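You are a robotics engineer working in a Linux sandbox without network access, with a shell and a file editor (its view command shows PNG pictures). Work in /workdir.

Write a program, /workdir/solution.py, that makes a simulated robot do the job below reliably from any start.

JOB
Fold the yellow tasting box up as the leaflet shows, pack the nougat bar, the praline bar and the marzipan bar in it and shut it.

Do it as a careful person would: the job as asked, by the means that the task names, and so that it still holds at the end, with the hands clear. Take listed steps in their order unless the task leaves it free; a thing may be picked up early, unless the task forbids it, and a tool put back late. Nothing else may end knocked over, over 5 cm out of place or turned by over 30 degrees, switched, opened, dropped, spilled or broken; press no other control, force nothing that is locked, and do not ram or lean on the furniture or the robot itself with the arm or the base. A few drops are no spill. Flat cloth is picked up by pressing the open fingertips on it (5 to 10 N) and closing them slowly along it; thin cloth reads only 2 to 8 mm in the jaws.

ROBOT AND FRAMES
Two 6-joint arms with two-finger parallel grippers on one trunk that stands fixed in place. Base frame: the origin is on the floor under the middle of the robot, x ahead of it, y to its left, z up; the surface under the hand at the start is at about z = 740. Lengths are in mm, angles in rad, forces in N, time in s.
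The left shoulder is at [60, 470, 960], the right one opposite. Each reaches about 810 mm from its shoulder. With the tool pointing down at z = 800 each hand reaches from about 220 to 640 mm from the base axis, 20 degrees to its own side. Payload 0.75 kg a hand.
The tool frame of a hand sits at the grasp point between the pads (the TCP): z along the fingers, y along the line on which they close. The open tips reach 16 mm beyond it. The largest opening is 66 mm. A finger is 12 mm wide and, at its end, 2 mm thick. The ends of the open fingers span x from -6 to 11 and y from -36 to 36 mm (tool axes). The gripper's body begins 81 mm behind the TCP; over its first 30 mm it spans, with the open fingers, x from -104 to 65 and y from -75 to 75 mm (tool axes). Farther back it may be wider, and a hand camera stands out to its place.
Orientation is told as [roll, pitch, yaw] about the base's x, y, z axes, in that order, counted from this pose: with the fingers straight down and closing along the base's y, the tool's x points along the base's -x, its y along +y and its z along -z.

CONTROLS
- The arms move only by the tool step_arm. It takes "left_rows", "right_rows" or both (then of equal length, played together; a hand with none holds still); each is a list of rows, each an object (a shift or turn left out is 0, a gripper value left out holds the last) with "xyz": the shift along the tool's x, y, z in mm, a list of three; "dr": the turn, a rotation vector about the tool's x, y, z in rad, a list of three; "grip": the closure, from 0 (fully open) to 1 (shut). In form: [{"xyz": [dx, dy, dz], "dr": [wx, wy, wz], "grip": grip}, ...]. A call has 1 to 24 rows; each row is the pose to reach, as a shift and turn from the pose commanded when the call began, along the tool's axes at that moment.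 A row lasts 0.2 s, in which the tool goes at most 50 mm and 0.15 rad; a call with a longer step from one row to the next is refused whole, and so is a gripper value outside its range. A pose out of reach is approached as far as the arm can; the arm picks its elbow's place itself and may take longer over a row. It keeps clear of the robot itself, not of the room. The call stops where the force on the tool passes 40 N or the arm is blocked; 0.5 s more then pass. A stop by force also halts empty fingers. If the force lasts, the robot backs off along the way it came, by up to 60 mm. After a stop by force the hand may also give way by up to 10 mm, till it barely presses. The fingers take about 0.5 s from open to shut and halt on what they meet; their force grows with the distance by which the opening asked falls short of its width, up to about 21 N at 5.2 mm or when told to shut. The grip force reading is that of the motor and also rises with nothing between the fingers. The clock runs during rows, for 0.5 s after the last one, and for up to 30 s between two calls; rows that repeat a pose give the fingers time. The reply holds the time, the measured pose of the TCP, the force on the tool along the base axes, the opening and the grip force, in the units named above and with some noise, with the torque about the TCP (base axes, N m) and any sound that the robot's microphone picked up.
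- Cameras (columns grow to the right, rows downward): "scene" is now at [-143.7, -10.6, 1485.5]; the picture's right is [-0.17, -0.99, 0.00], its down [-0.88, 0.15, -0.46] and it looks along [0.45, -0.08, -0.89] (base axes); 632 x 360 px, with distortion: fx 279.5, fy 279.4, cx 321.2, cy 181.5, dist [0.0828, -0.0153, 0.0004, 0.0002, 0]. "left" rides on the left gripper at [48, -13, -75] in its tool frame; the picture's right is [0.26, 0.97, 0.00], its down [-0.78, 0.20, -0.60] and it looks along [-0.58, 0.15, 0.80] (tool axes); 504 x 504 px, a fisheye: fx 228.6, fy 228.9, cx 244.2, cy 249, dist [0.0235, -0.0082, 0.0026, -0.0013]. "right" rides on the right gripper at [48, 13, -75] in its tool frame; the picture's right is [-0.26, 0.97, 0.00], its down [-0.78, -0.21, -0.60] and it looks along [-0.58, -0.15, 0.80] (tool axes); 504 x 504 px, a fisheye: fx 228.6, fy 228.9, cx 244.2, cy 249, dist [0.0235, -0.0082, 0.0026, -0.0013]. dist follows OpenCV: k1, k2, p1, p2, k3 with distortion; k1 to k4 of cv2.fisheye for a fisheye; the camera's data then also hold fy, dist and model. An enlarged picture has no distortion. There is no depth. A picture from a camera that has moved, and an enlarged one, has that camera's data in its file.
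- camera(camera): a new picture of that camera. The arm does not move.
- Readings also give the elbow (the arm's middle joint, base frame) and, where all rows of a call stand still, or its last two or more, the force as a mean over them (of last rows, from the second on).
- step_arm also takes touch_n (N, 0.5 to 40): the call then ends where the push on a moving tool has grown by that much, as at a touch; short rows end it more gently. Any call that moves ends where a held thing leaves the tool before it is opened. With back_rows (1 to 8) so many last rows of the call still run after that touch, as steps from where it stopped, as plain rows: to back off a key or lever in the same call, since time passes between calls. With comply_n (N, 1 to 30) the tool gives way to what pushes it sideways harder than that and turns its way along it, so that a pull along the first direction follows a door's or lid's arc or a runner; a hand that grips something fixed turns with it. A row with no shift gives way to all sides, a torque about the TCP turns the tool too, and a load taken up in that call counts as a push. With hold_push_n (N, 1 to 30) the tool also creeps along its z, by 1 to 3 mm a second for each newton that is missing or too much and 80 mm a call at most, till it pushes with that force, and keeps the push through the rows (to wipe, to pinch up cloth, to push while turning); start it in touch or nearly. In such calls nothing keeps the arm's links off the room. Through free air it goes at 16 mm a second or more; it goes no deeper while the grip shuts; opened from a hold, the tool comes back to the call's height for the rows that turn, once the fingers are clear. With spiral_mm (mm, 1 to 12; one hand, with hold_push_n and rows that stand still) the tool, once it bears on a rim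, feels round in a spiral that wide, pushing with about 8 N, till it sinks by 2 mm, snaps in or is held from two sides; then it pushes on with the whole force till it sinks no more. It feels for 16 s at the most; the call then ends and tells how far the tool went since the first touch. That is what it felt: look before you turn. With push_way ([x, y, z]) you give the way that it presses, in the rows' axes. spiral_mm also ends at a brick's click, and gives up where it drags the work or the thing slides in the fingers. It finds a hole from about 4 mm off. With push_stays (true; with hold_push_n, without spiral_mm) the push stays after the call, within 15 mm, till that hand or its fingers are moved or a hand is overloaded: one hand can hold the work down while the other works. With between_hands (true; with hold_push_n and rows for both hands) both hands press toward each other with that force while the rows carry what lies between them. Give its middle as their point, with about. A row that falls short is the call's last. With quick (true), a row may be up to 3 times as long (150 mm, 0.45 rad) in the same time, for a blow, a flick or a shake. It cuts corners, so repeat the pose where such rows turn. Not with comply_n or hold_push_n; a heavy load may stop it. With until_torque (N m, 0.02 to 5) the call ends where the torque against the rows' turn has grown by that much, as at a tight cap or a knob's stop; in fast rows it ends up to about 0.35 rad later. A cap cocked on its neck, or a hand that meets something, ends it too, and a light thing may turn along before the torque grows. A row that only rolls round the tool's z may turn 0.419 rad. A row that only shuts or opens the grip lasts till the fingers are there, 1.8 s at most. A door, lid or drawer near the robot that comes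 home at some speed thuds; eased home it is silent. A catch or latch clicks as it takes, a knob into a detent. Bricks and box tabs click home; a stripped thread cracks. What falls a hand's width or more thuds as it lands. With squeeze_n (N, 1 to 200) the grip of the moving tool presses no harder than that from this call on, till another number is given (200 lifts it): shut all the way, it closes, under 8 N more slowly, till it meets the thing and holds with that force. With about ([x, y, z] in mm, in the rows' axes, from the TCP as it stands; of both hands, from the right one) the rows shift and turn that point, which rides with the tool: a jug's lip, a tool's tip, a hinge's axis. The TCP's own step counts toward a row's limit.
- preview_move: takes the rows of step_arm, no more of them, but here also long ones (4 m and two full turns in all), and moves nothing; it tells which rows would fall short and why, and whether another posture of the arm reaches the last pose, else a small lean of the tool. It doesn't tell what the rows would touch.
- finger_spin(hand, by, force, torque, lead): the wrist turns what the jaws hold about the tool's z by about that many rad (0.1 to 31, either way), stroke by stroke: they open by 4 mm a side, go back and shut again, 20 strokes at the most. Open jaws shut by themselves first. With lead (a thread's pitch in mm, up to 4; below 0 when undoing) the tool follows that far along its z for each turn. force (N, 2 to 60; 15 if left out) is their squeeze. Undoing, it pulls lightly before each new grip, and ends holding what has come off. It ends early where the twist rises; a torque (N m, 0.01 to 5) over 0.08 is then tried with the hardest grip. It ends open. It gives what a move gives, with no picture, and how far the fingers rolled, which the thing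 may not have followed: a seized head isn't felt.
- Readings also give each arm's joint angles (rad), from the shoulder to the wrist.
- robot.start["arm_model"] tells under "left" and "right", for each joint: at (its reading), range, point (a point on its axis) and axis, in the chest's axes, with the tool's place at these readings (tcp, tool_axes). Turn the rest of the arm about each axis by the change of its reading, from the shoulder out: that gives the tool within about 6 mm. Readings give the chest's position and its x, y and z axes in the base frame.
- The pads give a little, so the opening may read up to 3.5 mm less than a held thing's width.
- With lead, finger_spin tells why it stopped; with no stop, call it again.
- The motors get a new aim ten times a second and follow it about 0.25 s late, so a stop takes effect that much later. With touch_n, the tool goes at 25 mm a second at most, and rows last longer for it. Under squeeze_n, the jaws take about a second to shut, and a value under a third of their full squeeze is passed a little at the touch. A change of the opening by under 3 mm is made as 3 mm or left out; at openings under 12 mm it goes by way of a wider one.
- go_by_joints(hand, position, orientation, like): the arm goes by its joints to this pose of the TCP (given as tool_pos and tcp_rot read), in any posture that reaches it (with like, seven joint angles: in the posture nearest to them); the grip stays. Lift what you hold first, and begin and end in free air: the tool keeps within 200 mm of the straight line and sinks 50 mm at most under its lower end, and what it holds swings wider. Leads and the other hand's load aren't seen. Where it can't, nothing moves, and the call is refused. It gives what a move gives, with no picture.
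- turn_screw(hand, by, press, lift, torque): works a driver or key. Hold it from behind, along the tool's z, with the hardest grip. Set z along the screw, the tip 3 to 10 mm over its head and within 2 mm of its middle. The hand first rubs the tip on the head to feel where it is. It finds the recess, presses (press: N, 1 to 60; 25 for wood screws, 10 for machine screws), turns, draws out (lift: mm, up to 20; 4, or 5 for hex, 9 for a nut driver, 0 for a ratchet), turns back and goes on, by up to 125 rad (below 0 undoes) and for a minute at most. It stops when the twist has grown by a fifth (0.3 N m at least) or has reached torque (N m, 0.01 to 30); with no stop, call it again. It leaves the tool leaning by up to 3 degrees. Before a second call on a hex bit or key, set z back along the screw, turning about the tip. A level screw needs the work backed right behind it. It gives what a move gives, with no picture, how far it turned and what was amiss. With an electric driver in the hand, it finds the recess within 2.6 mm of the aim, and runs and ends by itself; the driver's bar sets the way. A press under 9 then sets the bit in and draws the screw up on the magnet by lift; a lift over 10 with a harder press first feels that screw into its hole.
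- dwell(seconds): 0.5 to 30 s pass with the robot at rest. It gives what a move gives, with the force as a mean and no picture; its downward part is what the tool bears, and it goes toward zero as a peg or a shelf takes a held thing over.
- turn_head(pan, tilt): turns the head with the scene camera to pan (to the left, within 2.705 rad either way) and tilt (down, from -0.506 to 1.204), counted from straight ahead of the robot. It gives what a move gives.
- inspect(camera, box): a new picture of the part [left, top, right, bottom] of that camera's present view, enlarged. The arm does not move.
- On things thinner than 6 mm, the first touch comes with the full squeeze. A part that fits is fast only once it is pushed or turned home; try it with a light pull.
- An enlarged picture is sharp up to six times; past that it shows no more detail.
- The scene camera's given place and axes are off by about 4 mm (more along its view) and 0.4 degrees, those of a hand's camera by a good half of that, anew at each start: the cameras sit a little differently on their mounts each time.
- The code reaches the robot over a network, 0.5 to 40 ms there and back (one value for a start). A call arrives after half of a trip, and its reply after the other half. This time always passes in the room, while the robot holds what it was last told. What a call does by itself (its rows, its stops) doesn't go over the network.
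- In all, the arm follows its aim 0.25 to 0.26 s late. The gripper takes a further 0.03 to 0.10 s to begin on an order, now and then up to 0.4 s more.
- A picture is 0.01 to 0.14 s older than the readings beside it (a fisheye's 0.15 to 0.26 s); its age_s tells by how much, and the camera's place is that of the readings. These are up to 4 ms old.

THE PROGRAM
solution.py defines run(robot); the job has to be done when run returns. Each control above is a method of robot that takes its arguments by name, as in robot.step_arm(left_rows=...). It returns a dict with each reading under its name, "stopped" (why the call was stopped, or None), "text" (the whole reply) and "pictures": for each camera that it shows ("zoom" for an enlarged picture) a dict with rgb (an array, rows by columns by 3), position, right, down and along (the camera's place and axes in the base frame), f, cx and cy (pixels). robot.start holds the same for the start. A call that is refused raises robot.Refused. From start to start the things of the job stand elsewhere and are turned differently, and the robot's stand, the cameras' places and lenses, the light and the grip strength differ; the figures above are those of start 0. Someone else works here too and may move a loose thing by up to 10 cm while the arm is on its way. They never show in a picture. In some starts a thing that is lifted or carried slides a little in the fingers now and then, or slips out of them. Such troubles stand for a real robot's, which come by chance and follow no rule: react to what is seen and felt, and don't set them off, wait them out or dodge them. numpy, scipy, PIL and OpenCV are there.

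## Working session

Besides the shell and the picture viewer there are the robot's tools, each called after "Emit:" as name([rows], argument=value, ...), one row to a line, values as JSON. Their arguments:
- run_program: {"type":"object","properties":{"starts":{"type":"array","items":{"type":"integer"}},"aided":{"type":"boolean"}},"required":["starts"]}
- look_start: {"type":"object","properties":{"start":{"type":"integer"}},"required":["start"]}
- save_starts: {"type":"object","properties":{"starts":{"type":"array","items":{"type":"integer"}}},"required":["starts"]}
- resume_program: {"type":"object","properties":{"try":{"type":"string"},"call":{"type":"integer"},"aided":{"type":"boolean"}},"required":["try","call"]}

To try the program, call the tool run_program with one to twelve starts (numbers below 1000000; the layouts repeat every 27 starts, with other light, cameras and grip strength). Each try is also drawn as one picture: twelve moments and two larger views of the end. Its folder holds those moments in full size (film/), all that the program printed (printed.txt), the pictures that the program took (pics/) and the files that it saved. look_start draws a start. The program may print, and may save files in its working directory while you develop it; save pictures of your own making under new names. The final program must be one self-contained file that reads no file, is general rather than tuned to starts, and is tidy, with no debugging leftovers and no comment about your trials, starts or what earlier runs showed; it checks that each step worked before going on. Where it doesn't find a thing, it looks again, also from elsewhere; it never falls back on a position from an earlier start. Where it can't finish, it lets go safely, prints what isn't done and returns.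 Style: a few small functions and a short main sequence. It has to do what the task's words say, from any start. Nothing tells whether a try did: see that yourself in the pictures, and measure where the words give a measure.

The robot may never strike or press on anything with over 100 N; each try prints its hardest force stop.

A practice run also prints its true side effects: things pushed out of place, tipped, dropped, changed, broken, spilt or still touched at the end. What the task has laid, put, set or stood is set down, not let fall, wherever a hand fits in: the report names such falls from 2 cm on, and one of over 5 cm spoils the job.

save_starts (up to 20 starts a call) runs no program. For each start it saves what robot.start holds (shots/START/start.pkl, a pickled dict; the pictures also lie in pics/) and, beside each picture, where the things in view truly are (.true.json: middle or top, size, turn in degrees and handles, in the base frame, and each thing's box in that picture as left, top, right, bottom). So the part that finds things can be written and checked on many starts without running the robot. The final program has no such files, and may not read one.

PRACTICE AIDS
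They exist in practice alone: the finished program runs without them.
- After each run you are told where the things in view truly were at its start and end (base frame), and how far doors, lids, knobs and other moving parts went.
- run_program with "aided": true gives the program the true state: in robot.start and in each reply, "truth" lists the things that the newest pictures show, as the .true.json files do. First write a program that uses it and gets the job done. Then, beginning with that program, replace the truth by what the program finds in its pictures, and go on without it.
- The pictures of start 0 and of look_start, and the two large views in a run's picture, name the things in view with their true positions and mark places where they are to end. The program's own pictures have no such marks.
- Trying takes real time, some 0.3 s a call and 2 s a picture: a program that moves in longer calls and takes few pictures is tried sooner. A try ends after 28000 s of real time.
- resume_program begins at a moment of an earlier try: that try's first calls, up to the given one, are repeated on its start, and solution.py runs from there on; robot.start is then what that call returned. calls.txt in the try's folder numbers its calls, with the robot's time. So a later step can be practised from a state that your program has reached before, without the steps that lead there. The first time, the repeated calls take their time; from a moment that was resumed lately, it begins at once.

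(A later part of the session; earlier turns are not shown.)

Emit:
run_program(starts=[172,173,174,175,189,190,191,192,193,194,195,196], aided=true)

```text
start 172: the program ran to its end; ended at 978 s after 596 calls; force stops 0; side effects: none; picture: runs/126_start172/film.png
truly, at the start (base frame, mm): yellow tasting box middle [416.0, -53.0, 741.0], turned -10.0 degrees; nougat bar middle [519.0, -245.0, 750.0], turned 122.0 degrees; yellow tasting box inside top [416.0, -52.0, 743.0], turned -10.0 degrees; praline bar middle [359.0, -250.0, 750.0], turned -62.0 degrees; marzipan bar middle [400.0, 366.0, 750.0], turned -51.0 degrees; yellow tasting box left lid wing middle [353.0, 117.0, 741.0], turned to 0.0 degrees (shut 90.0, open 0.0); yellow tasting box left back ear middle [331.0, 42.0, 741.0], turned to 0.0 degrees (shut 90.0, open 0.0); yellow tasting box lid middle [442.0, 100.0, 741.0], turned to -0.0 degrees (shut 90.0, open 0.0); yellow tasting box left front ear middle [304.0, -116.0, 741.0], turned to 0.0 degrees (shut 90.0, open 0.0); yellow tasting box lid flap middle [454.0, 169.0, 741.0], turned to 0.0 degrees (shut 90.0, open 0.0); yellow tasting box back wall middle [429.0, 26.0, 741.0], turned to -0.0 degrees (shut 90.0, open 0.0); yellow tasting box inner wall middle [395.0, -175.0, 741.0], turned to 0.0 degrees (shut 90.0, open 0.0); yellow tasting box wall top middle [399.0, -154.0, 741.0], turned to -0.0 degrees (shut 90.0, open 0.0); yellow tasting box front wall middle [402.0, -132.0, 741.0], turned to -0.0 degrees (shut 90.0, open 0.0); yellow tasting box left side middle [317.0, -37.0, 741.0], turned to 0.0 degrees (shut 90.0, open 0.0); yellow tasting box right lid wing middle [531.0, 87.0, 741.0], turned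 to 0.0 degrees (shut 90.0, open 0.0)
truly, at the end (base frame, mm): yellow tasting box middle [372.0, -60.0, 741.0], turned 1.0 degrees; nougat bar middle [381.0, -58.0, 753.0], turned 179.0 degrees; yellow tasting box inside top [372.0, -58.0, 743.0], turned 1.0 degrees; praline bar middle [418.0, -56.0, 753.0], turned 0.0 degrees; marzipan bar middle [327.0, -60.0, 753.0], turned 0.0 degrees; yellow tasting box wall top middle [373.0, -119.0, 779.0], turned to 89.2 degrees (shut 90.0, open 0.0); yellow tasting box front wall middle [373.0, -122.0, 760.0], turned to 89.1 degrees (shut 90.0, open 0.0); yellow tasting box inner wall middle [373.0, -115.0, 760.0], turned to 89.7 degrees (shut 90.0, open 0.0); yellow tasting box lid flap middle [373.0, -110.0, 759.0], turned to 82.6 degrees (shut 90.0, open 0.0); yellow tasting box left side middle [291.0, -61.0, 760.0], turned to 89.8 degrees (shut 90.0, open 0.0); yellow tasting box left lid wing middle [296.0, -56.0, 762.0], turned to 94.6 degrees (shut 90.0, open 0.0); yellow tasting box lid middle [372.0, -53.0, 776.0], turned to 96.4 degrees (shut 90.0, open 0.0); yellow tasting box right side middle [454.0, -59.0, 760.0], turned to 89.8 degrees (shut 90.0, open 0.0); yellow tasting box right lid wing middle [448.0, -54.0, 762.0], turned to 94.6 degrees (shut 90.0, open 0.0)
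truly, parts that move: yellow tasting box left lid wing turns from 90 (shut) to 0 (open) degrees: 0 at the start, 0 to 162.2 on the way, 94.6 at the end; yellow tasting box left back ear turns from 90 (shut) to 0 (open) degrees: 0 at the start, -4.9 to 149.4 on the way, 89.2 at the end; yellow tasting box lid turns from 90 (shut) to 0 (open) degrees: -0 at the start, -0 to 96.4 on the way, 96.4 at the end; yellow tasting box left front ear turns from 90 (shut) to 0 (open) degrees: 0 at the start, -5 to 147 on the way, 89.4 at the end; yellow tasting box lid flap turns from 90 (shut) to 0 (open) degrees: 0 at the start, 0 to 109 on the way, 82.6 at the end; yellow tasting box back wall turns from 90 (shut) to 0 (open) degrees: -0 at the start, -0.4 to 90.8 on the way, 86.3 at the end; yellow tasting box inner wall turns from 90 (shut) to 0 (open) degrees: 0 at the start, 0 to 128.2 on the way, 89.7 at the end; yellow tasting box wall top turns from 90 (shut) to 0 (open) degrees: -0 at the start, -0 to 91 on the way, 89.2 at the end

start 173: the program ran to its end; ended at 1079 s after 665 calls; force stops 0; side effects: none; picture: runs/126_start173/film.png
truly, at the start (base frame, mm): yellow tasting box middle [459.0, 37.0, 741.0], turned 4.0 degrees; nougat bar middle [412.0, -248.0, 750.0], turned 65.0 degrees; yellow tasting box inside top [459.0, 39.0, 743.0], turned 4.0 degrees; praline bar middle [643.0, -95.0, 750.0], turned -19.0 degrees; marzipan bar middle [498.0, 316.0, 750.0], turned -76.0 degrees; yellow tasting box left lid wing middle [357.0, 188.0, 741.0], turned to 0.0 degrees (shut 90.0, open 0.0); yellow tasting box left back ear middle [353.0, 109.0, 741.0], turned to 0.0 degrees (shut 90.0, open 0.0); yellow tasting box left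 side middle [359.0, 30.0, 741.0], turned to 0.0 degrees (shut 90.0, open 0.0); yellow tasting box lid middle [447.0, 192.0, 741.0], turned to -0.0 degrees (shut 90.0, open 0.0); yellow tasting box back wall middle [453.0, 117.0, 741.0], turned to -0.0 degrees (shut 90.0, open 0.0); yellow tasting box lid flap middle [442.0, 262.0, 741.0], turned to 0.0 degrees (shut 90.0, open 0.0); yellow tasting box left front ear middle [365.0, -51.0, 741.0], turned to 0.0 degrees (shut 90.0, open 0.0); yellow tasting box right lid wing middle [538.0, 201.0, 741.0], turned to 0.0 degrees (shut 90.0, open 0.0); yellow tasting box right back ear middle [553.0, 123.0, 741.0], turned to 0.0 degrees (shut 90.0, open 0.0); yellow tasting box inner wall middle [468.0, -86.0, 741.0], turned to 0.0 degrees (shut 90.0, open 0.0); yellow tasting box wall top middle [466.0, -65.0, 741.0], turned to -0.0 degrees (shut 90.0, open 0.0)
truly, at the end (base frame, mm): yellow tasting box middle [381.0, -59.0, 741.0], turned 6.0 degrees; yellow tasting box inside top [381.0, -57.0, 743.0], turned 6.0 degrees; marzipan bar middle [333.0, -60.0, 753.0], turned 7.0 degrees; yellow tasting box wall top middle [388.0, -117.0, 779.0], turned to 85.2 degrees (shut 90.0, open 0.0); yellow tasting box front wall middle [388.0, -120.0, 760.0], turned to 89.2 degrees (shut 90.0, open 0.0); yellow tasting box inner wall middle [387.0, -113.0, 761.0], turned to 93.7 degrees (shut 90.0, open 0.0); yellow tasting box lid flap middle [387.0, -108.0, 759.0], turned to 82.7 degrees (shut 90.0, open 0.0); yellow tasting box left side middle [300.0, -67.0, 760.0], turned to 89.8 degrees (shut 90.0, open 0.0); yellow tasting box left lid wing middle [306.0, -61.0, 762.0], turned to 95.7 degrees (shut 90.0, open 0.0);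 yellow tasting box lid middle [381.0, -51.0, 776.0], turned to 96.4 degrees (shut 90.0, open 0.0); yellow tasting box right side middle [463.0, -50.0, 760.0], turned to 89.8 degrees (shut 90.0, open 0.0)
truly, parts that move: yellow tasting box left lid wing turns from 90 (shut) to 0 (open) degrees: 0 at the start, -0.1 to 165 on the way, 95.7 at the end; yellow tasting box left back ear turns from 90 (shut) to 0 (open) degrees: 0 at the start, -12.3 to 147.4 on the way, 89.2 at the end; yellow tasting box left side turns from 90 (shut) to 0 (open) degrees: 0 at the start, -0.1 to 140 on the way, 89.8 at the end; yellow tasting box lid turns from 90 (shut) to 0 (open) degrees: -0 at the start, -0.2 to 96.4 on the way, 96.4 at the end; yellow tasting box back wall turns from 90 (shut) to 0 (open) degrees: -0 at the start, -0.3 to 90.8 on the way, 86.3 at the end; yellow tasting box lid flap turns from 90 (shut) to 0 (open) degrees: 0 at the start, 0 to 112.8 on the way, 82.7 at the end; yellow tasting box left front ear turns from 90 (shut) to 0 (open) degrees: 0 at the start, -12.3 to 148.8 on the way, 89.4 at the end; yellow tasting box right lid wing turns from 90 (shut) to 0 (open) degrees: 0 at the start, 0 to 157.7 on the way, 91.5 at the end

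start 174: the program ran to its end; ended at 964 s after 580 calls; force stops 0; side effects: none; picture: runs/126_start174/film.png
truly, at the start (base frame, mm): yellow tasting box middle [445.0, 135.0, 741.0], turned 147.0 degrees; nougat bar middle [435.0, -317.0, 750.0], turned -154.0 degrees; yellow tasting box inside top [444.0, 134.0, 743.0], turned 147.0 degrees; praline bar middle [574.0, -256.0, 750.0], turned 165.0 degrees; marzipan bar middle [468.0, 396.0, 750.0], turned 25.0 degrees; yellow tasting box lid flap middle [321.0, -54.0, 741.0], turned to 0.0 degrees (shut 90.0, open 0.0); yellow tasting box left lid wing middle [434.0, -46.0, 741.0], turned to 0.0 degrees (shut 90.0, open 0.0); yellow tasting box lid middle [360.0, 5.0, 741.0], turned to -0.0 degrees (shut 90.0, open 0.0); yellow tasting box right back ear middle [318.0, 123.0, 741.0], turned to 0.0 degrees (shut 90.0, open 0.0); yellow tasting box right side middle [361.0, 190.0, 741.0], turned to 0.0 degrees (shut 90.0, open 0.0); yellow tasting box right lid wing middle [283.0, 53.0, 741.0], turned to 0.0 degrees (shut 90.0, open 0.0); yellow tasting box back wall middle [401.0, 68.0, 741.0], turned to -0.0 degrees (shut 90.0, open 0.0); yellow tasting box left back ear middle [485.0, 14.0, 741.0], turned to 0.0 degrees (shut 90.0, open 0.0); yellow tasting box right front ear middle [405.0, 258.0, 741.0], turned to 0.0 degrees (shut 90.0, open 0.0); yellow tasting box front wall middle [489.0, 203.0, 741.0], turned to -0.0 degrees (shut 90.0, open 0.0); yellow tasting box wall top middle [500.0, 221.0, 741.0], turned to -0.0 degrees (shut 90.0, open 0.0)
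truly, at the end (base frame, mm): yellow tasting box middle [386.0, -56.0, 741.0], turned 4.0 degrees; nougat bar middle [432.0, -52.0, 753.0], turned 4.0 degrees; yellow tasting box inside top [385.0, -54.0, 743.0], turned 4.0 degrees; praline bar middle [387.0, -58.0, 753.0], turned -176.0 degrees; marzipan bar middle [341.0, -57.0, 753.0], turned -176.0 degrees; yellow tasting box wall top middle [390.0, -114.0, 779.0], turned to 87.9 degrees (shut 90.0, open 0.0); yellow tasting box front wall middle [390.0, -118.0, 760.0], turned to 89.1 degrees (shut 90.0, open 0.0); yellow tasting box inner wall middle [389.0, -110.0, 761.0], turned to 91.0 degrees (shut 90.0, open 0.0); yellow tasting box lid flap middle [389.0, -106.0, 759.0], turned to 82.6 degrees (shut 90.0, open 0.0); yellow tasting box left side middle [304.0, -61.0, 760.0], turned to 89.8 degrees (shut 90.0, open 0.0); yellow tasting box left lid wing middle [309.0, -55.0, 762.0], turned to 94.0 degrees (shut 90.0, open 0.0); yellow tasting box lid middle [385.0, -48.0, 776.0], turned to 96.4 degrees (shut 90.0, open 0.0)
truly, parts that move: yellow tasting box lid flap turns from 90 (shut) to 0 (open) degrees: 0 at the start, 0 to 111.3 on the way, 82.6 at the end; yellow tasting box left lid wing turns from 90 (shut) to 0 (open) degrees: 0 at the start, 0 to 162.2 on the way, 94 at the end; yellow tasting box lid turns from 90 (shut) to 0 (open) degrees: -0 at the start, -0.2 to 96.4 on the way, 96.4 at the end; yellow tasting box right back ear turns from 90 (shut) to 0 (open) degrees: 0 at the start, -3.9 to 151.4 on the way, 89.2 at the end; yellow tasting box right side turns from 90 (shut) to 0 (open) degrees: 0 at the start, -0.1 to 136.1 on the way, 89.8 at the end; yellow tasting box right lid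 wing turns from 90 (shut) to 0 (open) degrees: 0 at the start, 0 to 160.2 on the way, 92.2 at the end; yellow tasting box back wall turns from 90 (shut) to 0 (open) degrees: -0 at the start, -0.3 to 90.7 on the way, 86.3 at the end; yellow tasting box left back ear turns from 90 (shut) to 0 (open) degrees: 0 at the start, -14.8 to 149.1 on the way, 89.2 at the end

start 175: the program ran to its end; ended at 932 s after 570 calls; force stops 0; side effects: none; picture: runs/126_start175/film.png
truly, at the start (base frame, mm): yellow tasting box middle [424.0, -48.0, 741.0], turned 165.0 degrees; nougat bar middle [388.0, -400.0, 750.0], turned -141.0 degrees; yellow tasting box inside top [423.0, -50.0, 743.0], turned 165.0 degrees; praline bar middle [542.0, -318.0, 750.0], turned -65.0 degrees; marzipan bar middle [591.0, 279.0, 750.0], turned -104.0 degrees; yellow tasting box lid flap middle [366.0, -267.0, 741.0], turned to 0.0 degrees (shut 90.0, open 0.0); yellow tasting box right front ear middle [348.0, 55.0, 741.0], turned to -0.0 degrees (shut 90.0, open 0.0); yellow tasting box lid middle [384.0, -199.0, 741.0], turned to -0.0 degrees (shut 90.0, open 0.0); yellow tasting box wall top middle [450.0, 50.0, 741.0], turned to -0.0 degrees (shut 90.0, open 0.0); yellow tasting box inner wall middle [455.0, 71.0, 741.0], turned to 0.0 degrees (shut 90.0, open 0.0); yellow tasting box front wall middle [444.0, 29.0, 741.0], turned to -0.0 degrees (shut 90.0, open 0.0); yellow tasting box right lid wing middle [296.0, -178.0, 741.0], turned to 0.0 degrees (shut 90.0, open 0.0); yellow tasting box left lid wing middle [471.0, -224.0, 741.0], turned to 0.0 degrees (shut 90.0, open 0.0); yellow tasting box right side middle [327.0, -23.0, 741.0], turned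 to 0.0 degrees (shut 90.0, open 0.0); yellow tasting box back wall middle [403.0, -126.0, 741.0], turned to -0.0 degrees (shut 90.0, open 0.0); yellow tasting box right back ear middle [307.0, -100.0, 741.0], turned to 0.0 degrees (shut 90.0, open 0.0)
truly, at the end (base frame, mm): yellow tasting box middle [394.0, -64.0, 741.0], turned 0.0 degrees; nougat bar middle [439.0, -62.0, 753.0], turned 0.0 degrees; yellow tasting box inside top [394.0, -62.0, 743.0], turned 0.0 degrees; praline bar middle [396.0, -63.0, 753.0], turned 1.0 degrees; marzipan bar middle [349.0, -63.0, 753.0], turned 0.0 degrees; yellow tasting box wall top middle [395.0, -122.0, 779.0], turned to 85.0 degrees (shut 90.0, open 0.0); yellow tasting box front wall middle [395.0, -126.0, 760.0], turned to 89.2 degrees (shut 90.0, open 0.0); yellow tasting box inner wall middle [395.0, -119.0, 761.0], turned to 93.8 degrees (shut 90.0, open 0.0); yellow tasting box lid flap middle [395.0, -114.0, 759.0], turned to 82.6 degrees (shut 90.0, open 0.0); yellow tasting box left side middle [313.0, -64.0, 760.0], turned to 89.8 degrees (shut 90.0, open 0.0); yellow tasting box left lid wing middle [318.0, -59.0, 762.0], turned to 93.7 degrees (shut 90.0, open 0.0); yellow tasting box lid middle [394.0, -56.0, 776.0], turned to 96.5 degrees (shut 90.0, open 0.0); yellow tasting box right side middle [476.0, -63.0, 760.0], turned to 89.8 degrees (shut 90.0, open 0.0)
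truly, parts that move: yellow tasting box lid flap turns from 90 (shut) to 0 (open) degrees: 0 at the start, 0 to 103.7 on the way, 82.6 at the end; yellow tasting box right front ear turns from 90 (shut) to 0 (open) degrees: -0 at the start, -12.4 to 149.4 on the way, 89.4 at the end; yellow tasting box lid turns from 90 (shut) to 0 (open) degrees: -0 at the start, -0.2 to 96.5 on the way, 96.5 at the end; yellow tasting box wall top turns from 90 (shut) to 0 (open) degrees: -0 at the start, -0 to 85.1 on the way, 85 at the end; yellow tasting box inner wall turns from 90 (shut) to 0 (open) degrees: 0 at the start, 0 to 126.4 on the way, 93.8 at the end; yellow tasting box front wall turns from 90 (shut) to 0 (open) degrees: -0 at the start, -0 to 90.8 on the way, 89.2 at the end; yellow tasting box right lid wing turns from 90 (shut) to 0 (open) degrees: 0 at the start, 0 to 155.7 on the way, 91.1 at the end; yellow tasting box left lid wing turns from 90 (shut) to 0 (open) degrees: 0 at the start, 0 to 161.8 on the way, 93.7 at the end

start 189: the program ran to its end; ended at 937 s after 579 calls; force stops 0; side effects: none; picture: runs/126_start189/film.png
truly, at the start (base frame, mm): yellow tasting box middle [451.0, 51.0, 741.0], turned -165.0 degrees; nougat bar middle [348.0, -268.0, 750.0], turned -109.0 degrees; yellow tasting box inside top [451.0, 49.0, 743.0], turned -165.0 degrees; praline bar middle [462.0, -298.0, 750.0], turned -160.0 degrees; marzipan bar middle [493.0, 418.0, 750.0], turned -143.0 degrees; yellow tasting box right lid wing middle [405.0, -125.0, 741.0], turned to 0.0 degrees (shut 90.0, open 0.0); yellow tasting box right back ear middle [375.0, -52.0, 741.0], turned to 0.0 degrees (shut 90.0, open 0.0); yellow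 tasting box lid middle [492.0, -99.0, 741.0], turned to -0.0 degrees (shut 90.0, open 0.0); yellow tasting box lid flap middle [510.0, -167.0, 741.0], turned to 0.0 degrees (shut 90.0, open 0.0); yellow tasting box back wall middle [472.0, -27.0, 741.0], turned to -0.0 degrees (shut 90.0, open 0.0); yellow tasting box right side middle [354.0, 24.0, 741.0], turned to 0.0 degrees (shut 90.0, open 0.0); yellow tasting box right front ear middle [333.0, 102.0, 741.0], turned to -0.0 degrees (shut 90.0, open 0.0); yellow tasting box left lid wing middle [580.0, -77.0, 741.0], turned to 0.0 degrees (shut 90.0, open 0.0); yellow tasting box inner wall middle [418.0, 170.0, 741.0], turned to 0.0 degrees (shut 90.0, open 0.0); yellow tasting box wall top middle [424.0, 149.0, 741.0], turned to -0.0 degrees (shut 90.0, open 0.0); yellow tasting box front wall middle [429.0, 128.0, 741.0], turned to -0.0 degrees (shut 90.0, open 0.0)
truly, at the end (base frame, mm): yellow tasting box middle [394.0, -57.0, 741.0], turned 4.0 degrees; nougat bar middle [438.0, -55.0, 753.0], turned 3.0 degrees; yellow tasting box inside top [394.0, -55.0, 743.0], turned 4.0 degrees; praline bar middle [396.0, -57.0, 753.0], turned 4.0 degrees; marzipan bar middle [348.0, -59.0, 753.0], turned 4.0 degrees; yellow tasting box wall top middle [398.0, -116.0, 779.0], turned to 88.3 degrees (shut 90.0, open 0.0); yellow tasting box front wall middle [398.0, -119.0, 760.0], turned to 89.2 degrees (shut 90.0, open 0.0); yellow tasting box inner wall middle [398.0, -112.0, 761.0], turned to 90.6 degrees (shut 90.0, open 0.0); yellow tasting box lid flap middle [397.0, -107.0, 759.0], turned to 82.6 degrees (shut 90.0, open 0.0); yellow tasting box left side middle [312.0, -63.0, 760.0], turned to 89.8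 degrees (shut 90.0, open 0.0); yellow tasting box left lid wing middle [317.0, -57.0, 762.0], turned to 91.8 degrees (shut 90.0, open 0.0); yellow tasting box lid middle [393.0, -50.0, 776.0], turned to 96.5 degrees (shut 90.0, open 0.0)
truly, parts that move: yellow tasting box right lid wing turns from 90 (shut) to 0 (open) degrees: 0 at the start, 0 to 158.3 on the way, 91.5 at the end; yellow tasting box right back ear turns from 90 (shut) to 0 (open) degrees: 0 at the start, -2.6 to 145.3 on the way, 89.2 at the end; yellow tasting box lid turns from 90 (shut) to 0 (open) degrees: -0 at the start, -0.1 to 96.5 on the way, 96.5 at the end; yellow tasting box lid flap turns from 90 (shut) to 0 (open) degrees: 0 at the start, 0 to 115.3 on the way, 82.6 at the end; yellow tasting box back wall turns from 90 (shut) to 0 (open) degrees: -0 at the start, -0.2 to 90.7 on the way, 86.3 at the end; yellow tasting box right side turns from 90 (shut) to 0 (open) degrees: 0 at the start, 0 to 135.6 on the way, 89.8 at the end; yellow tasting box right front ear turns from 90 (shut) to 0 (open) degrees: -0 at the start, -2.6 to 148.6 on the way, 89.4 at the end; yellow tasting box left lid wing turns from 90 (shut) to 0 (open) degrees: 0 at the start, 0 to 159.3 on the way, 91.8 at the end

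start 190: the program ran to its end; ended at 1007 s after 613 calls; force stops 0; side effects: none; picture: runs/126_start190/film.png
truly, at the start (base frame, mm): yellow tasting box middle [389.0, 81.0, 741.0], turned 157.0 degrees; nougat bar middle [358.0, -293.0, 750.0], turned 175.0 degrees; yellow tasting box inside top [389.0, 79.0, 743.0], turned 157.0 degrees; praline bar middle [468.0, -255.0, 750.0], turned -18.0 degrees; marzipan bar middle [407.0, 327.0, 750.0], turned 24.0 degrees; yellow tasting box right side middle [297.0, 119.0, 741.0], turned to 0.0 degrees (shut 90.0, open 0.0); yellow tasting box right front ear middle [329.0, 194.0, 741.0], turned to 0.0 degrees (shut 90.0, open 0.0); yellow tasting box front wall middle [420.0, 155.0, 741.0], turned to -0.0 degrees (shut 90.0, open 0.0); yellow tasting box wall top middle [429.0, 175.0, 741.0], turned to -0.0 degrees (shut 90.0, open 0.0); yellow tasting box right back ear middle [266.0, 46.0, 741.0], turned to 0.0 degrees (shut 90.0, open 0.0); yellow tasting box back wall middle [358.0, 7.0, 741.0], turned to -0.0 degrees (shut 90.0, open 0.0); yellow tasting box inner wall middle [437.0, 195.0, 741.0], turned to 0.0 degrees (shut 90.0, open 0.0); yellow tasting box left side middle [482.0, 42.0, 741.0], turned to 0.0 degrees (shut 90.0, open 0.0); yellow tasting box left front ear middle [513.0, 116.0, 741.0], turned to 0.0 degrees (shut 90.0, open 0.0); yellow tasting box right lid wing middle [245.0, -30.0, 741.0], turned to 0.0 degrees (shut 90.0, open 0.0); yellow tasting box lid middle [329.0, -63.0, 741.0], turned to -0.0 degrees (shut 90.0, open 0.0)
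truly, at the end (base frame, mm): yellow tasting box middle [389.0, -63.0, 741.0], turned -1.0 degrees; nougat bar middle [435.0, -60.0, 753.0], turned 179.0 degrees; yellow tasting box inside top [389.0, -61.0, 743.0], turned -1.0 degrees; praline bar middle [395.0, -59.0, 753.0], turned -1.0 degrees; marzipan bar middle [345.0, -60.0, 753.0], turned 179.0 degrees; yellow tasting box wall top middle [389.0, -121.0, 779.0], turned to 83.1 degrees (shut 90.0, open 0.0); yellow tasting box front wall middle [389.0, -125.0, 760.0], turned to 89.2 degrees (shut 90.0, open 0.0); yellow tasting box inner wall middle [389.0, -118.0, 761.0], turned to 95.7 degrees (shut 90.0, open 0.0); yellow tasting box lid flap middle [389.0, -113.0, 759.0], turned to 82.7 degrees (shut 90.0, open 0.0); yellow tasting box left side middle [308.0, -62.0, 760.0], turned to 89.7 degrees (shut 90.0, open 0.0); yellow tasting box left lid wing middle [313.0, -56.0, 762.0], turned to 93.3 degrees (shut 90.0, open 0.0); yellow tasting box lid middle [389.0, -56.0, 776.0], turned to 96.4 degrees (shut 90.0, open 0.0); yellow tasting box right side middle [471.0, -64.0, 760.0], turned to 89.7 degrees (shut 90.0, open 0.0); yellow tasting box right lid wing middle [466.0, -58.0, 762.0], turned to 93.1 degrees (shut 90.0, open 0.0)
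truly, parts that move: yellow tasting box right side turns from 90 (shut) to 0 (open) degrees: 0 at the start, -0.1 to 137 on the way, 89.7 at the end; yellow tasting box right front ear turns from 90 (shut) to 0 (open) degrees: 0 at the start, -5.9 to 148 on the way, 89.5 at the end; yellow tasting box front wall turns from 90 (shut) to 0 (open) degrees: -0 at the start, -0 to 91 on the way, 89.2 at the end; yellow tasting box wall top turns from 90 (shut) to 0 (open) degrees: -0 at the start, -0 to 85 on the way, 83.1 at the end; yellow tasting box right back ear turns from 90 (shut) to 0 (open) degrees: 0 at the start, -5.9 to 150.8 on the way, 89.9 at the end; yellow tasting box back wall turns from 90 (shut) to 0 (open) degrees: -0 at the start, -0.3 to 90.7 on the way, 86.3 at the end; yellow tasting box inner wall turns from 90 (shut) to 0 (open) degrees: 0 at the start, 0 to 130.4 on the way, 95.7 at the end; yellow tasting box left side turns from 90 (shut) to 0 (open) degrees: 0 at the start, -0.1 to 140.2 on the way, 89.7 at the end

start 191: the program ran to its end; ended at 967 s after 583 calls; force stops 0; side effects: none; picture: runs/126_start191/film.png
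truly, at the start (base frame, mm): yellow tasting box middle [435.0, 21.0, 741.0], turned -26.0 degrees; nougat bar middle [412.0, -315.0, 750.0], turned -68.0 degrees; yellow tasting box inside top [436.0, 23.0, 743.0], turned -26.0 degrees; praline bar middle [576.0, -255.0, 750.0], turned 72.0 degrees; marzipan bar middle [358.0, 284.0, 750.0], turned -5.0 degrees; yellow tasting box left side middle [345.0, 65.0, 741.0], turned to 0.0 degrees (shut 90.0, open 0.0); yellow tasting box left back ear middle [380.0, 136.0, 741.0], turned to 0.0 degrees (shut 90.0, open 0.0); yellow tasting box left front ear middle [310.0, -8.0, 741.0], turned to 0.0 degrees (shut 90.0, open 0.0); yellow tasting box back wall middle [470.0, 94.0, 741.0], turned to -0.0 degrees (shut 90.0, open 0.0); yellow tasting box left lid wing middle [423.0, 203.0, 741.0], turned to 0.0 degrees (shut 90.0, open 0.0); yellow tasting box front wall middle [400.0, -51.0, 741.0], turned to -0.0 degrees (shut 90.0, open 0.0); yellow tasting box inner wall middle [381.0, -90.0, 741.0], turned to 0.0 degrees (shut 90.0, open 0.0); yellow tasting box wall top middle [391.0, -71.0, 741.0], turned to -0.0 degrees (shut 90.0, open 0.0); yellow tasting box lid middle [503.0, 161.0, 741.0], turned to -0.0 degrees (shut 90.0, open 0.0); yellow tasting box right side middle [526.0, -22.0, 741.0], turned to 0.0 degrees (shut 90.0, open 0.0); yellow tasting box right back ear middle [560.0, 49.0, 741.0], turned to 0.0 degrees (shut 90.0, open 0.0)
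truly, at the end (base frame, mm): yellow tasting box middle [387.0, -58.0, 741.0], turned 1.0 degrees; nougat bar middle [435.0, -58.0, 753.0], turned 0.0 degrees; yellow tasting box inside top [387.0, -57.0, 743.0], turned 1.0 degrees; praline bar middle [389.0, -57.0, 753.0], turned 180.0 degrees; marzipan bar middle [341.0, -61.0, 753.0], turned -179.0 degrees; yellow tasting box wall top middle [388.0, -117.0, 779.0], turned to 88.4 degrees (shut 90.0, open 0.0); yellow tasting box front wall middle [388.0, -120.0, 760.0], turned to 89.2 degrees (shut 90.0, open 0.0); yellow tasting box inner wall middle [388.0, -113.0, 761.0], turned to 90.5 degrees (shut 90.0, open 0.0); yellow tasting box lid flap middle [388.0, -108.0, 758.0], turned to 82.4 degrees (shut 90.0, open 0.0); yellow tasting box left side middle [306.0, -59.0, 760.0], turned to 89.7 degrees (shut 90.0, open 0.0); yellow tasting box left lid wing middle [311.0, -54.0, 762.0], turned to 90.5 degrees (shut 90.0, open 0.0); yellow tasting box lid middle [387.0, -51.0, 775.0], turned to 96.6 degrees (shut 90.0, open 0.0)
truly, parts that move: yellow tasting box left side turns from 90 (shut) to 0 (open) degrees: 0 at the start, -0.1 to 136 on the way, 89.7 at the end; yellow tasting box left back ear turns from 90 (shut) to 0 (open) degrees: 0 at the start, -3.4 to 146.3 on the way, 89.6 at the end; yellow tasting box left front ear turns from 90 (shut) to 0 (open) degrees: 0 at the start, -3.4 to 153.6 on the way, 89.4 at the end; yellow tasting box back wall turns from 90 (shut) to 0 (open) degrees: -0 at the start, -0.2 to 90.7 on the way, 86.3 at the end; yellow tasting box left lid wing turns from 90 (shut) to 0 (open) degrees: 0 at the start, -0.1 to 156.6 on the way, 90.5 at the end; yellow tasting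 box front wall turns from 90 (shut) to 0 (open) degrees: -0 at the start, -0.1 to 90.9 on the way, 89.2 at the end; yellow tasting box inner wall turns from 90 (shut) to 0 (open) degrees: 0 at the start, 0 to 125.1 on the way, 90.5 at the end; yellow tasting box wall top turns from 90 (shut) to 0 (open) degrees: -0 at the start, -0 to 90.4 on the way, 88.4 at the end

start 192: the program ran to its end; ended at 969 s after 598 calls; force stops 0; side effects: none; picture: runs/126_start192/film.png
truly, at the start (base frame, mm): yellow tasting box middle [481.0, -64.0, 741.0], turned 8.0 degrees; nougat bar middle [436.0, -302.0, 750.0], turned -175.0 degrees; yellow tasting box inside top [481.0, -62.0, 743.0], turned 8.0 degrees; praline bar middle [579.0, -334.0, 750.0], turned 95.0 degrees; marzipan bar middle [396.0, 315.0, 750.0], turned -136.0 degrees; yellow tasting box left front ear middle [394.0, -158.0, 741.0], turned to 0.0 degrees (shut 90.0, open 0.0); yellow tasting box left side middle [382.0, -78.0, 741.0], turned to 0.0 degrees (shut 90.0, open 0.0); yellow tasting box inner wall middle [499.0, -186.0, 741.0], turned to 0.0 degrees (shut 90.0, open 0.0); yellow tasting box wall top middle [496.0, -165.0, 741.0], turned to -0.0 degrees (shut 90.0, open 0.0); yellow tasting box front wall middle [493.0, -143.0, 741.0], turned to -0.0 degrees (shut 90.0, open 0.0); yellow tasting box left lid wing middle [369.0, 80.0, 741.0], turned to 0.0 degrees (shut 90.0, open 0.0); yellow tasting box left back ear middle [371.0, 1.0, 741.0], turned to 0.0 degrees (shut 90.0, open 0.0); yellow tasting box lid middle [459.0, 90.0, 741.0], turned to -0.0 degrees (shut 90.0, open 0.0); yellow tasting box lid flap middle [449.0, 160.0, 741.0], turned to 0.0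 degrees (shut 90.0, open 0.0); yellow tasting box back wall middle [470.0, 16.0, 741.0], turned to -0.0 degrees (shut 90.0, open 0.0); yellow tasting box right front ear middle [591.0, -129.0, 741.0], turned to 0.0 degrees (shut 90.0, open 0.0)
truly, at the end (base frame, mm): yellow tasting box middle [377.0, -60.0, 741.0], turned 4.0 degrees; nougat bar middle [379.0, -58.0, 753.0], turned 6.0 degrees; yellow tasting box inside top [377.0, -58.0, 743.0], turned 4.0 degrees; praline bar middle [422.0, -54.0, 753.0], turned -176.0 degrees; marzipan bar middle [334.0, -62.0, 753.0], turned 4.0 degrees; yellow tasting box wall top middle [381.0, -118.0, 779.0], turned to 82.6 degrees (shut 90.0, open 0.0); yellow tasting box front wall middle [382.0, -122.0, 760.0], turned to 89.2 degrees (shut 90.0, open 0.0); yellow tasting box inner wall middle [381.0, -115.0, 761.0], turned to 96.2 degrees (shut 90.0, open 0.0); yellow tasting box lid flap middle [381.0, -110.0, 760.0], turned to 83.1 degrees (shut 90.0, open 0.0); yellow tasting box left side middle [296.0, -66.0, 760.0], turned to 89.6 degrees (shut 90.0, open 0.0); yellow tasting box left lid wing middle [301.0, -60.0, 763.0], turned to 91.6 degrees (shut 90.0, open 0.0); yellow tasting box lid middle [377.0, -53.0, 776.0], turned to 96.0 degrees (shut 90.0, open 0.0); yellow tasting box right side middle [459.0, -54.0, 760.0], turned to 89.6 degrees (shut 90.0, open 0.0); yellow tasting box right lid wing middle [453.0, -49.0, 763.0], turned to 91.7 degrees (shut 90.0, open 0.0)
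truly, parts that move: yellow tasting box left front ear turns from 90 (shut) to 0 (open) degrees: 0 at the start, -9.5 to 148.1 on the way, 89.4 at the end; yellow tasting box left side turns from 90 (shut) to 0 (open) degrees: 0 at the start, 0 to 138.6 on the way, 89.6 at the end; yellow tasting box inner wall turns from 90 (shut) to 0 (open) degrees: 0 at the start, 0 to 125.9 on the way, 96.2 at the end; yellow tasting box wall top turns from 90 (shut) to 0 (open) degrees: -0 at the start, -0 to 84.5 on the way, 82.6 at the end; yellow tasting box front wall turns from 90 (shut) to 0 (open) degrees: -0 at the start, -0 to 90.8 on the way, 89.2 at the end; yellow tasting box left lid wing turns from 90 (shut) to 0 (open) degrees: 0 at the start, -0.1 to 158.1 on the way, 91.6 at the end; yellow tasting box left back ear turns from 90 (shut) to 0 (open) degrees: 0 at the start, -9.5 to 149 on the way, 89.7 at the end; yellow tasting box lid turns from 90 (shut) to 0 (open) degrees: -0 at the start, -0.2 to 96 on the way, 96 at the end

start 193: the program ran to its end; ended at 1046 s after 639 calls; force stops 0; side effects: none; picture: runs/126_start193/film.png
truly, at the start (base frame, mm): yellow tasting box middle [478.0, -55.0, 741.0], turned 7.0 degrees; nougat bar middle [370.0, -277.0, 750.0], turned 1.0 degrees; yellow tasting box inside top [478.0, -53.0, 743.0], turned 7.0 degrees; praline bar middle [570.0, -272.0, 750.0], turned -176.0 degrees; marzipan bar middle [487.0, 314.0, 750.0], turned -165.0 degrees; yellow tasting box left front ear middle [389.0, -147.0, 741.0], turned to 0.0 degrees (shut 90.0, open 0.0); yellow tasting box inner wall middle [493.0, -178.0, 741.0], turned to 0.0 degrees (shut 90.0, open 0.0); yellow tasting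 box wall top middle [490.0, -156.0, 741.0], turned to -0.0 degrees (shut 90.0, open 0.0); yellow tasting box left lid wing middle [369.0, 91.0, 741.0], turned to 0.0 degrees (shut 90.0, open 0.0); yellow tasting box front wall middle [488.0, -135.0, 741.0], turned to -0.0 degrees (shut 90.0, open 0.0); yellow tasting box left side middle [378.0, -67.0, 741.0], turned to 0.0 degrees (shut 90.0, open 0.0); yellow tasting box left back ear middle [369.0, 12.0, 741.0], turned to 0.0 degrees (shut 90.0, open 0.0); yellow tasting box lid middle [459.0, 99.0, 741.0], turned to -0.0 degrees (shut 90.0, open 0.0); yellow tasting box lid flap middle [450.0, 169.0, 741.0], turned to 0.0 degrees (shut 90.0, open 0.0); yellow tasting box back wall middle [468.0, 25.0, 741.0], turned to -0.0 degrees (shut 90.0, open 0.0); yellow tasting box right front ear middle [587.0, -123.0, 741.0], turned to -0.0 degrees (shut 90.0, open 0.0)
truly, at the end (base frame, mm): yellow tasting box middle [391.0, -50.0, 741.0], turned 4.0 degrees; nougat bar middle [438.0, -44.0, 753.0], turned 4.0 degrees; yellow tasting box inside top [391.0, -49.0, 743.0], turned 4.0 degrees; praline bar middle [391.0, -50.0, 753.0], turned 5.0 degrees; marzipan bar middle [346.0, -53.0, 753.0], turned 5.0 degrees; yellow tasting box wall top middle [396.0, -109.0, 779.0], turned to 84.8 degrees (shut 90.0, open 0.0); yellow tasting box front wall middle [396.0, -112.0, 760.0], turned to 89.2 degrees (shut 90.0, open 0.0); yellow tasting box inner wall middle [395.0, -105.0, 761.0], turned to 94.0 degrees (shut 90.0, open 0.0); yellow tasting box lid flap middle [395.0, -100.0, 759.0], turned to 82.9 degrees (shut 90.0, open 0.0); yellow tasting box left side middle [310.0, -56.0, 760.0], turned to 89.6 degrees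 (shut 90.0, open 0.0); yellow tasting box left lid wing middle [315.0, -51.0, 762.0], turned to 95.2 degrees (shut 90.0, open 0.0); yellow tasting box lid middle [391.0, -43.0, 776.0], turned to 96.3 degrees (shut 90.0, open 0.0)
truly, parts that move: yellow tasting box left front ear turns from 90 (shut) to 0 (open) degrees: 0 at the start, -1.1 to 149.9 on the way, 89.4 at the end; yellow tasting box inner wall turns from 90 (shut) to 0 (open) degrees: 0 at the start, 0 to 126.4 on the way, 94 at the end; yellow tasting box wall top turns from 90 (shut) to 0 (open) degrees: -0 at the start, -0 to 86.8 on the way, 84.8 at the end; yellow tasting box left lid wing turns from 90 (shut) to 0 (open) degrees: 0 at the start, -0.1 to 165 on the way, 95.2 at the end; yellow tasting box front wall turns from 90 (shut) to 0 (open) degrees: -0 at the start, -2.5 to 92.6 on the way, 89.2 at the end; yellow tasting box left side turns from 90 (shut) to 0 (open) degrees: 0 at the start, -0.1 to 134.8 on the way, 89.6 at the end; yellow tasting box left back ear turns from 90 (shut) to 0 (open) degrees: 0 at the start, -1.1 to 151.3 on the way, 89.6 at the end; yellow tasting box lid turns from 90 (shut) to 0 (open) degrees: -0 at the start, -0.1 to 96.3 on the way, 96.3 at the end

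start 194: the program ran to its end; ended at 976 s after 613 calls; force stops 0; side effects: none; picture: runs/126_start194/film.png
truly, at the start (base frame, mm): yellow tasting box middle [354.0, -98.0, 741.0], turned 24.0 degrees; nougat bar middle [424.0, -410.0, 750.0], turned -77.0 degrees; yellow tasting box inside top [354.0, -97.0, 743.0], turned 24.0 degrees; praline bar middle [564.0, -249.0, 750.0], turned 142.0 degrees; marzipan bar middle [345.0, 330.0, 750.0], turned -23.0 degrees; yellow tasting box right lid wing middle [372.0, 83.0, 741.0], turned to 0.0 degrees (shut 90.0, open 0.0); yellow tasting box lid middle [291.0, 43.0, 741.0], turned to -0.0 degrees (shut 90.0, open 0.0); yellow tasting box right back ear middle [413.0, 15.0, 741.0], turned to 0.0 degrees (shut 90.0, open 0.0); yellow tasting box back wall middle [322.0, -25.0, 741.0], turned to -0.0 degrees (shut 90.0, open 0.0); yellow tasting box lid flap middle [262.0, 108.0, 741.0], turned to 0.0 degrees (shut 90.0, open 0.0); yellow tasting box inner wall middle [405.0, -211.0, 741.0], turned to 0.0 degrees (shut 90.0, open 0.0); yellow tasting box left lid wing middle [207.0, 9.0, 741.0], turned to 0.0 degrees (shut 90.0, open 0.0); yellow tasting box right side middle [446.0, -57.0, 741.0], turned to 0.0 degrees (shut 90.0, open 0.0); yellow tasting box wall top middle [396.0, -192.0, 741.0], turned to -0.0 degrees (shut 90.0, open 0.0); yellow tasting box left front ear middle [296.0, -213.0, 741.0], turned to 0.0 degrees (shut 90.0, open 0.0); yellow tasting box left back ear middle [231.0, -67.0, 741.0], turned to 0.0 degrees (shut 90.0, open 0.0)
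truly, at the end (base frame, mm): yellow tasting box middle [385.0, -57.0, 741.0], turned 3.0 degrees; nougat bar middle [430.0, -55.0, 753.0], turned 2.0 degrees; yellow tasting box inside top [385.0, -56.0, 743.0], turned 3.0 degrees; praline bar middle [387.0, -53.0, 753.0], turned -176.0 degrees; marzipan bar middle [341.0, -57.0, 753.0], turned 3.0 degrees; yellow tasting box wall top middle [388.0, -116.0, 779.0], turned to 89.1 degrees (shut 90.0, open 0.0); yellow tasting box front wall middle [388.0, -119.0, 760.0], turned to 89.1 degrees (shut 90.0, open 0.0); yellow tasting box inner wall middle [387.0, -112.0, 760.0], turned to 89.8 degrees (shut 90.0, open 0.0); yellow tasting box lid flap middle [387.0, -107.0, 758.0], turned to 82.3 degrees (shut 90.0, open 0.0); yellow tasting box left side middle [303.0, -61.0, 760.0], turned to 89.8 degrees (shut 90.0, open 0.0); yellow tasting box left lid wing middle [309.0, -55.0, 762.0], turned to 94.3 degrees (shut 90.0, open 0.0); yellow tasting box lid middle [385.0, -50.0, 775.0], turned to 96.8 degrees (shut 90.0, open 0.0); yellow tasting box right side middle [466.0, -54.0, 760.0], turned to 89.8 degrees (shut 90.0, open 0.0); yellow tasting box right lid wing middle [461.0, -48.0, 762.0], turned to 91.7 degrees (shut 90.0, open 0.0)
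truly, parts that move: yellow tasting box right lid wing turns from 90 (shut) to 0 (open) degrees: 0 at the start, 0 to 159.7 on the way, 91.7 at the end; yellow tasting box lid turns from 90 (shut) to 0 (open) degrees: -0 at the start, -0.2 to 96.8 on the way, 96.8 at the end; yellow tasting box right back ear turns from 90 (shut) to 0 (open) degrees: 0 at the start, -10 to 148.4 on the way, 89.5 at the end; yellow tasting box back wall turns from 90 (shut) to 0 (open) degrees: -0 at the start, -0.3 to 90.8 on the way, 86.4 at the end; yellow tasting box lid flap turns from 90 (shut) to 0 (open) degrees: 0 at the start, 0 to 118.9 on the way, 82.3 at the end; yellow tasting box inner wall turns from 90 (shut) to 0 (open) degrees: 0 at the start, 0 to 132.9 on the way, 89.8 at the end; yellow tasting box left lid wing turns from 90 (shut) to 0 (open) degrees: 0 at the start, 0 to 164 on the way, 94.3 at the end; yellow tasting box right side turns from 90 (shut) to 0 (open) degrees: 0 at the start, -0.1 to 138.9 on the way, 89.8 at the end

start 195: the program ran to its end; ended at 973 s after 588 calls; force stops 0; side effects: none; picture: runs/126_start195/film.png
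truly, at the start (base frame, mm): yellow tasting box middle [438.0, -33.0, 741.0], turned 10.0 degrees; nougat bar middle [528.0, -225.0, 750.0], turned 128.0 degrees; yellow tasting box inside top [438.0, -31.0, 743.0], turned 10.0 degrees; praline bar middle [471.0, -372.0, 750.0], turned -108.0 degrees; marzipan bar middle [472.0, 383.0, 750.0], turned 103.0 degrees; yellow tasting box left lid wing middle [322.0, 107.0, 741.0], turned to 0.0 degrees (shut 90.0, open 0.0); yellow tasting box left back ear middle [326.0, 29.0, 741.0], turned to 0.0 degrees (shut 90.0, open 0.0); yellow tasting box lid middle [412.0, 120.0, 741.0], turned to -0.0 degrees (shut 90.0, open 0.0); yellow tasting box back wall middle [424.0, 46.0, 741.0], turned to -0.0 degrees (shut 90.0, open 0.0); yellow tasting box lid flap middle [400.0, 190.0, 741.0], turned to 0.0 degrees (shut 90.0, open 0.0); yellow tasting box left side middle [339.0, -50.0, 741.0], turned to 0.0 degrees (shut 90.0, open 0.0); yellow tasting box right lid wing middle [500.0, 138.0, 741.0], turned to 0.0 degrees (shut 90.0, open 0.0); yellow tasting box right back ear middle [523.0, 63.0, 741.0], turned to 0.0 degrees (shut 90.0, open 0.0); yellow tasting box left front ear middle [353.0, -129.0, 741.0], turned to 0.0 degrees (shut 90.0, open 0.0); yellow tasting box inner wall middle [459.0, -155.0, 741.0], turned to 0.0 degrees (shut 90.0, open 0.0); yellow tasting box wall top middle [455.0, -133.0, 741.0], turned to -0.0 degrees (shut 90.0, open 0.0)
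truly, at the end (base frame, mm): yellow tasting box middle [382.0, -55.0, 741.0], turned 2.0 degrees; nougat bar middle [386.0, -51.0, 753.0], turned -176.0 degrees; yellow tasting box inside top [382.0, -53.0, 743.0], turned 2.0 degrees; praline bar middle [428.0, -51.0, 753.0], turned 1.0 degrees; marzipan bar middle [337.0, -58.0, 753.0], turned -179.0 degrees; yellow tasting box wall top middle [384.0, -114.0, 779.0], turned to 87.2 degrees (shut 90.0, open 0.0); yellow tasting box front wall middle [384.0, -117.0, 760.0], turned to 89.2 degrees (shut 90.0, open 0.0); yellow tasting box inner wall middle [384.0, -110.0, 761.0], turned to 91.7 degrees (shut 90.0, open 0.0); yellow tasting box lid flap middle [384.0, -105.0, 760.0], turned to 83.3 degrees (shut 90.0, open 0.0); yellow tasting box left side middle [301.0, -57.0, 760.0], turned to 89.7 degrees (shut 90.0, open 0.0); yellow tasting box left lid wing middle [307.0, -52.0, 763.0], turned to 95.9 degrees (shut 90.0, open 0.0); yellow tasting box lid middle [382.0, -48.0, 776.0], turned to 95.8 degrees (shut 90.0, open 0.0)
truly, parts that move: yellow tasting box left lid wing turns from 90 (shut) to 0 (open) degrees: 0 at the start, -0.1 to 165.8 on the way, 95.9 at the end; yellow tasting box left back ear turns from 90 (shut) to 0 (open) degrees: 0 at the start, -6.1 to 147.8 on the way, 89.2 at the end; yellow tasting box lid turns from 90 (shut) to 0 (open) degrees: -0 at the start, -0.2 to 95.8 on the way, 95.8 at the end; yellow tasting box back wall turns from 90 (shut) to 0 (open) degrees: -0 at the start, -0.2 to 90.7 on the way, 86.2 at the end; yellow tasting box lid flap turns from 90 (shut) to 0 (open) degrees: 0 at the start, 0 to 114.5 on the way, 83.3 at the end; yellow tasting box left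 side turns from 90 (shut) to 0 (open) degrees: 0 at the start, -0.1 to 137.1 on the way, 89.7 at the end; yellow tasting box right lid wing turns from 90 (shut) to 0 (open) degrees: 0 at the start, 0 to 162.1 on the way, 94.3 at the end; yellow tasting box right back ear turns from 90 (shut) to 0 (open) degrees: 0 at the start, -12.9 to 149.7 on the way, 89.2 at the end

start 196: the program ran to its end; ended at 990 s after 609 calls; force stops 0; side effects: none; picture: runs/126_start196/film.png
truly, at the start (base frame, mm): yellow tasting box middle [479.0, 103.0, 741.0], turned 15.0 degrees; nougat bar middle [546.0, -268.0, 750.0], turned -113.0 degrees; yellow tasting box inside top [478.0, 105.0, 743.0], turned 15.0 degrees; praline bar middle [638.0, -196.0, 750.0], turned 121.0 degrees; marzipan bar middle [323.0, -6.0, 750.0], turned 88.0 degrees; yellow tasting box left back ear middle [361.0, 153.0, 741.0], turned to 0.0 degrees (shut 90.0, open 0.0); yellow tasting box left lid wing middle [350.0, 231.0, 741.0], turned to 0.0 degrees (shut 90.0, open 0.0); yellow tasting box back wall middle [457.0, 180.0, 741.0], turned to -0.0 degrees (shut 90.0, open 0.0); yellow tasting box left side middle [382.0, 77.0, 741.0], turned to 0.0 degrees (shut 90.0, open 0.0); yellow tasting box lid middle [437.0, 253.0, 741.0], turned to -0.0 degrees (shut 90.0, open 0.0); yellow tasting box lid flap middle [419.0, 321.0, 741.0], turned to 0.0 degrees (shut 90.0, open 0.0); yellow tasting box left front ear middle [404.0, -1.0, 741.0], turned to 0.0 degrees (shut 90.0, open 0.0); yellow tasting box right back ear middle [554.0, 206.0, 741.0], turned to 0.0 degrees (shut 90.0, open 0.0); yellow tasting box right lid wing middle [524.0, 279.0, 741.0], turned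 to 0.0 degrees (shut 90.0, open 0.0); yellow tasting box front wall middle [500.0, 26.0, 741.0], turned to -0.0 degrees (shut 90.0, open 0.0); yellow tasting box right side middle [575.0, 130.0, 741.0], turned to 0.0 degrees (shut 90.0, open 0.0)
truly, at the end (base frame, mm): yellow tasting box middle [379.0, -57.0, 741.0], turned 2.0 degrees; nougat bar middle [427.0, -56.0, 753.0], turned 3.0 degrees; yellow tasting box inside top [379.0, -55.0, 743.0], turned 2.0 degrees; praline bar middle [380.0, -57.0, 753.0], turned -178.0 degrees; marzipan bar middle [335.0, -60.0, 753.0], turned -178.0 degrees; yellow tasting box wall top middle [382.0, -115.0, 779.0], turned to 88.6 degrees (shut 90.0, open 0.0); yellow tasting box front wall middle [382.0, -119.0, 760.0], turned to 89.1 degrees (shut 90.0, open 0.0); yellow tasting box inner wall middle [381.0, -111.0, 760.0], turned to 90.3 degrees (shut 90.0, open 0.0); yellow tasting box lid flap middle [381.0, -107.0, 760.0], turned to 83.4 degrees (shut 90.0, open 0.0); yellow tasting box left side middle [298.0, -60.0, 760.0], turned to 89.7 degrees (shut 90.0, open 0.0); yellow tasting box left lid wing middle [304.0, -54.0, 763.0], turned to 97.7 degrees (shut 90.0, open 0.0); yellow tasting box lid middle [379.0, -49.0, 776.0], turned to 95.7 degrees (shut 90.0, open 0.0); class paper cup middle [303.0, 783.0, 788.0], turned -45.0 degrees
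truly, parts that move: yellow tasting box left back ear turns from 90 (shut) to 0 (open) degrees: 0 at the start, -12.5 to 146.7 on the way, 89.2 at the end; yellow tasting box left lid wing turns from 90 (shut) to 0 (open) degrees: 0 at the start, -0.1 to 167.6 on the way, 97.7 at the end; yellow tasting box back wall turns from 90 (shut) to 0 (open) degrees: -0 at the start, -0.5 to 90.7 on the way, 86.3 at the end; yellow tasting box left side turns from 90 (shut) to 0 (open) degrees: 0 at the start, -0.2 to 139.8 on the way, 89.7 at the end; yellow tasting box lid turns from 90 (shut) to 0 (open) degrees: -0 at the start, -0.1 to 95.7 on the way, 95.7 at the end; yellow tasting box lid flap turns from 90 (shut) to 0 (open) degrees: 0 at the start, 0 to 115 on the way, 83.4 at the end; yellow tasting box left front ear turns from 90 (shut) to 0 (open) degrees: 0 at the start, -12.5 to 148.7 on the way, 89.4 at the end; yellow tasting box right back ear turns from 90 (shut) to 0 (open) degrees: 0 at the start, -9.7 to 147 on the way, 89.2 at the end
```

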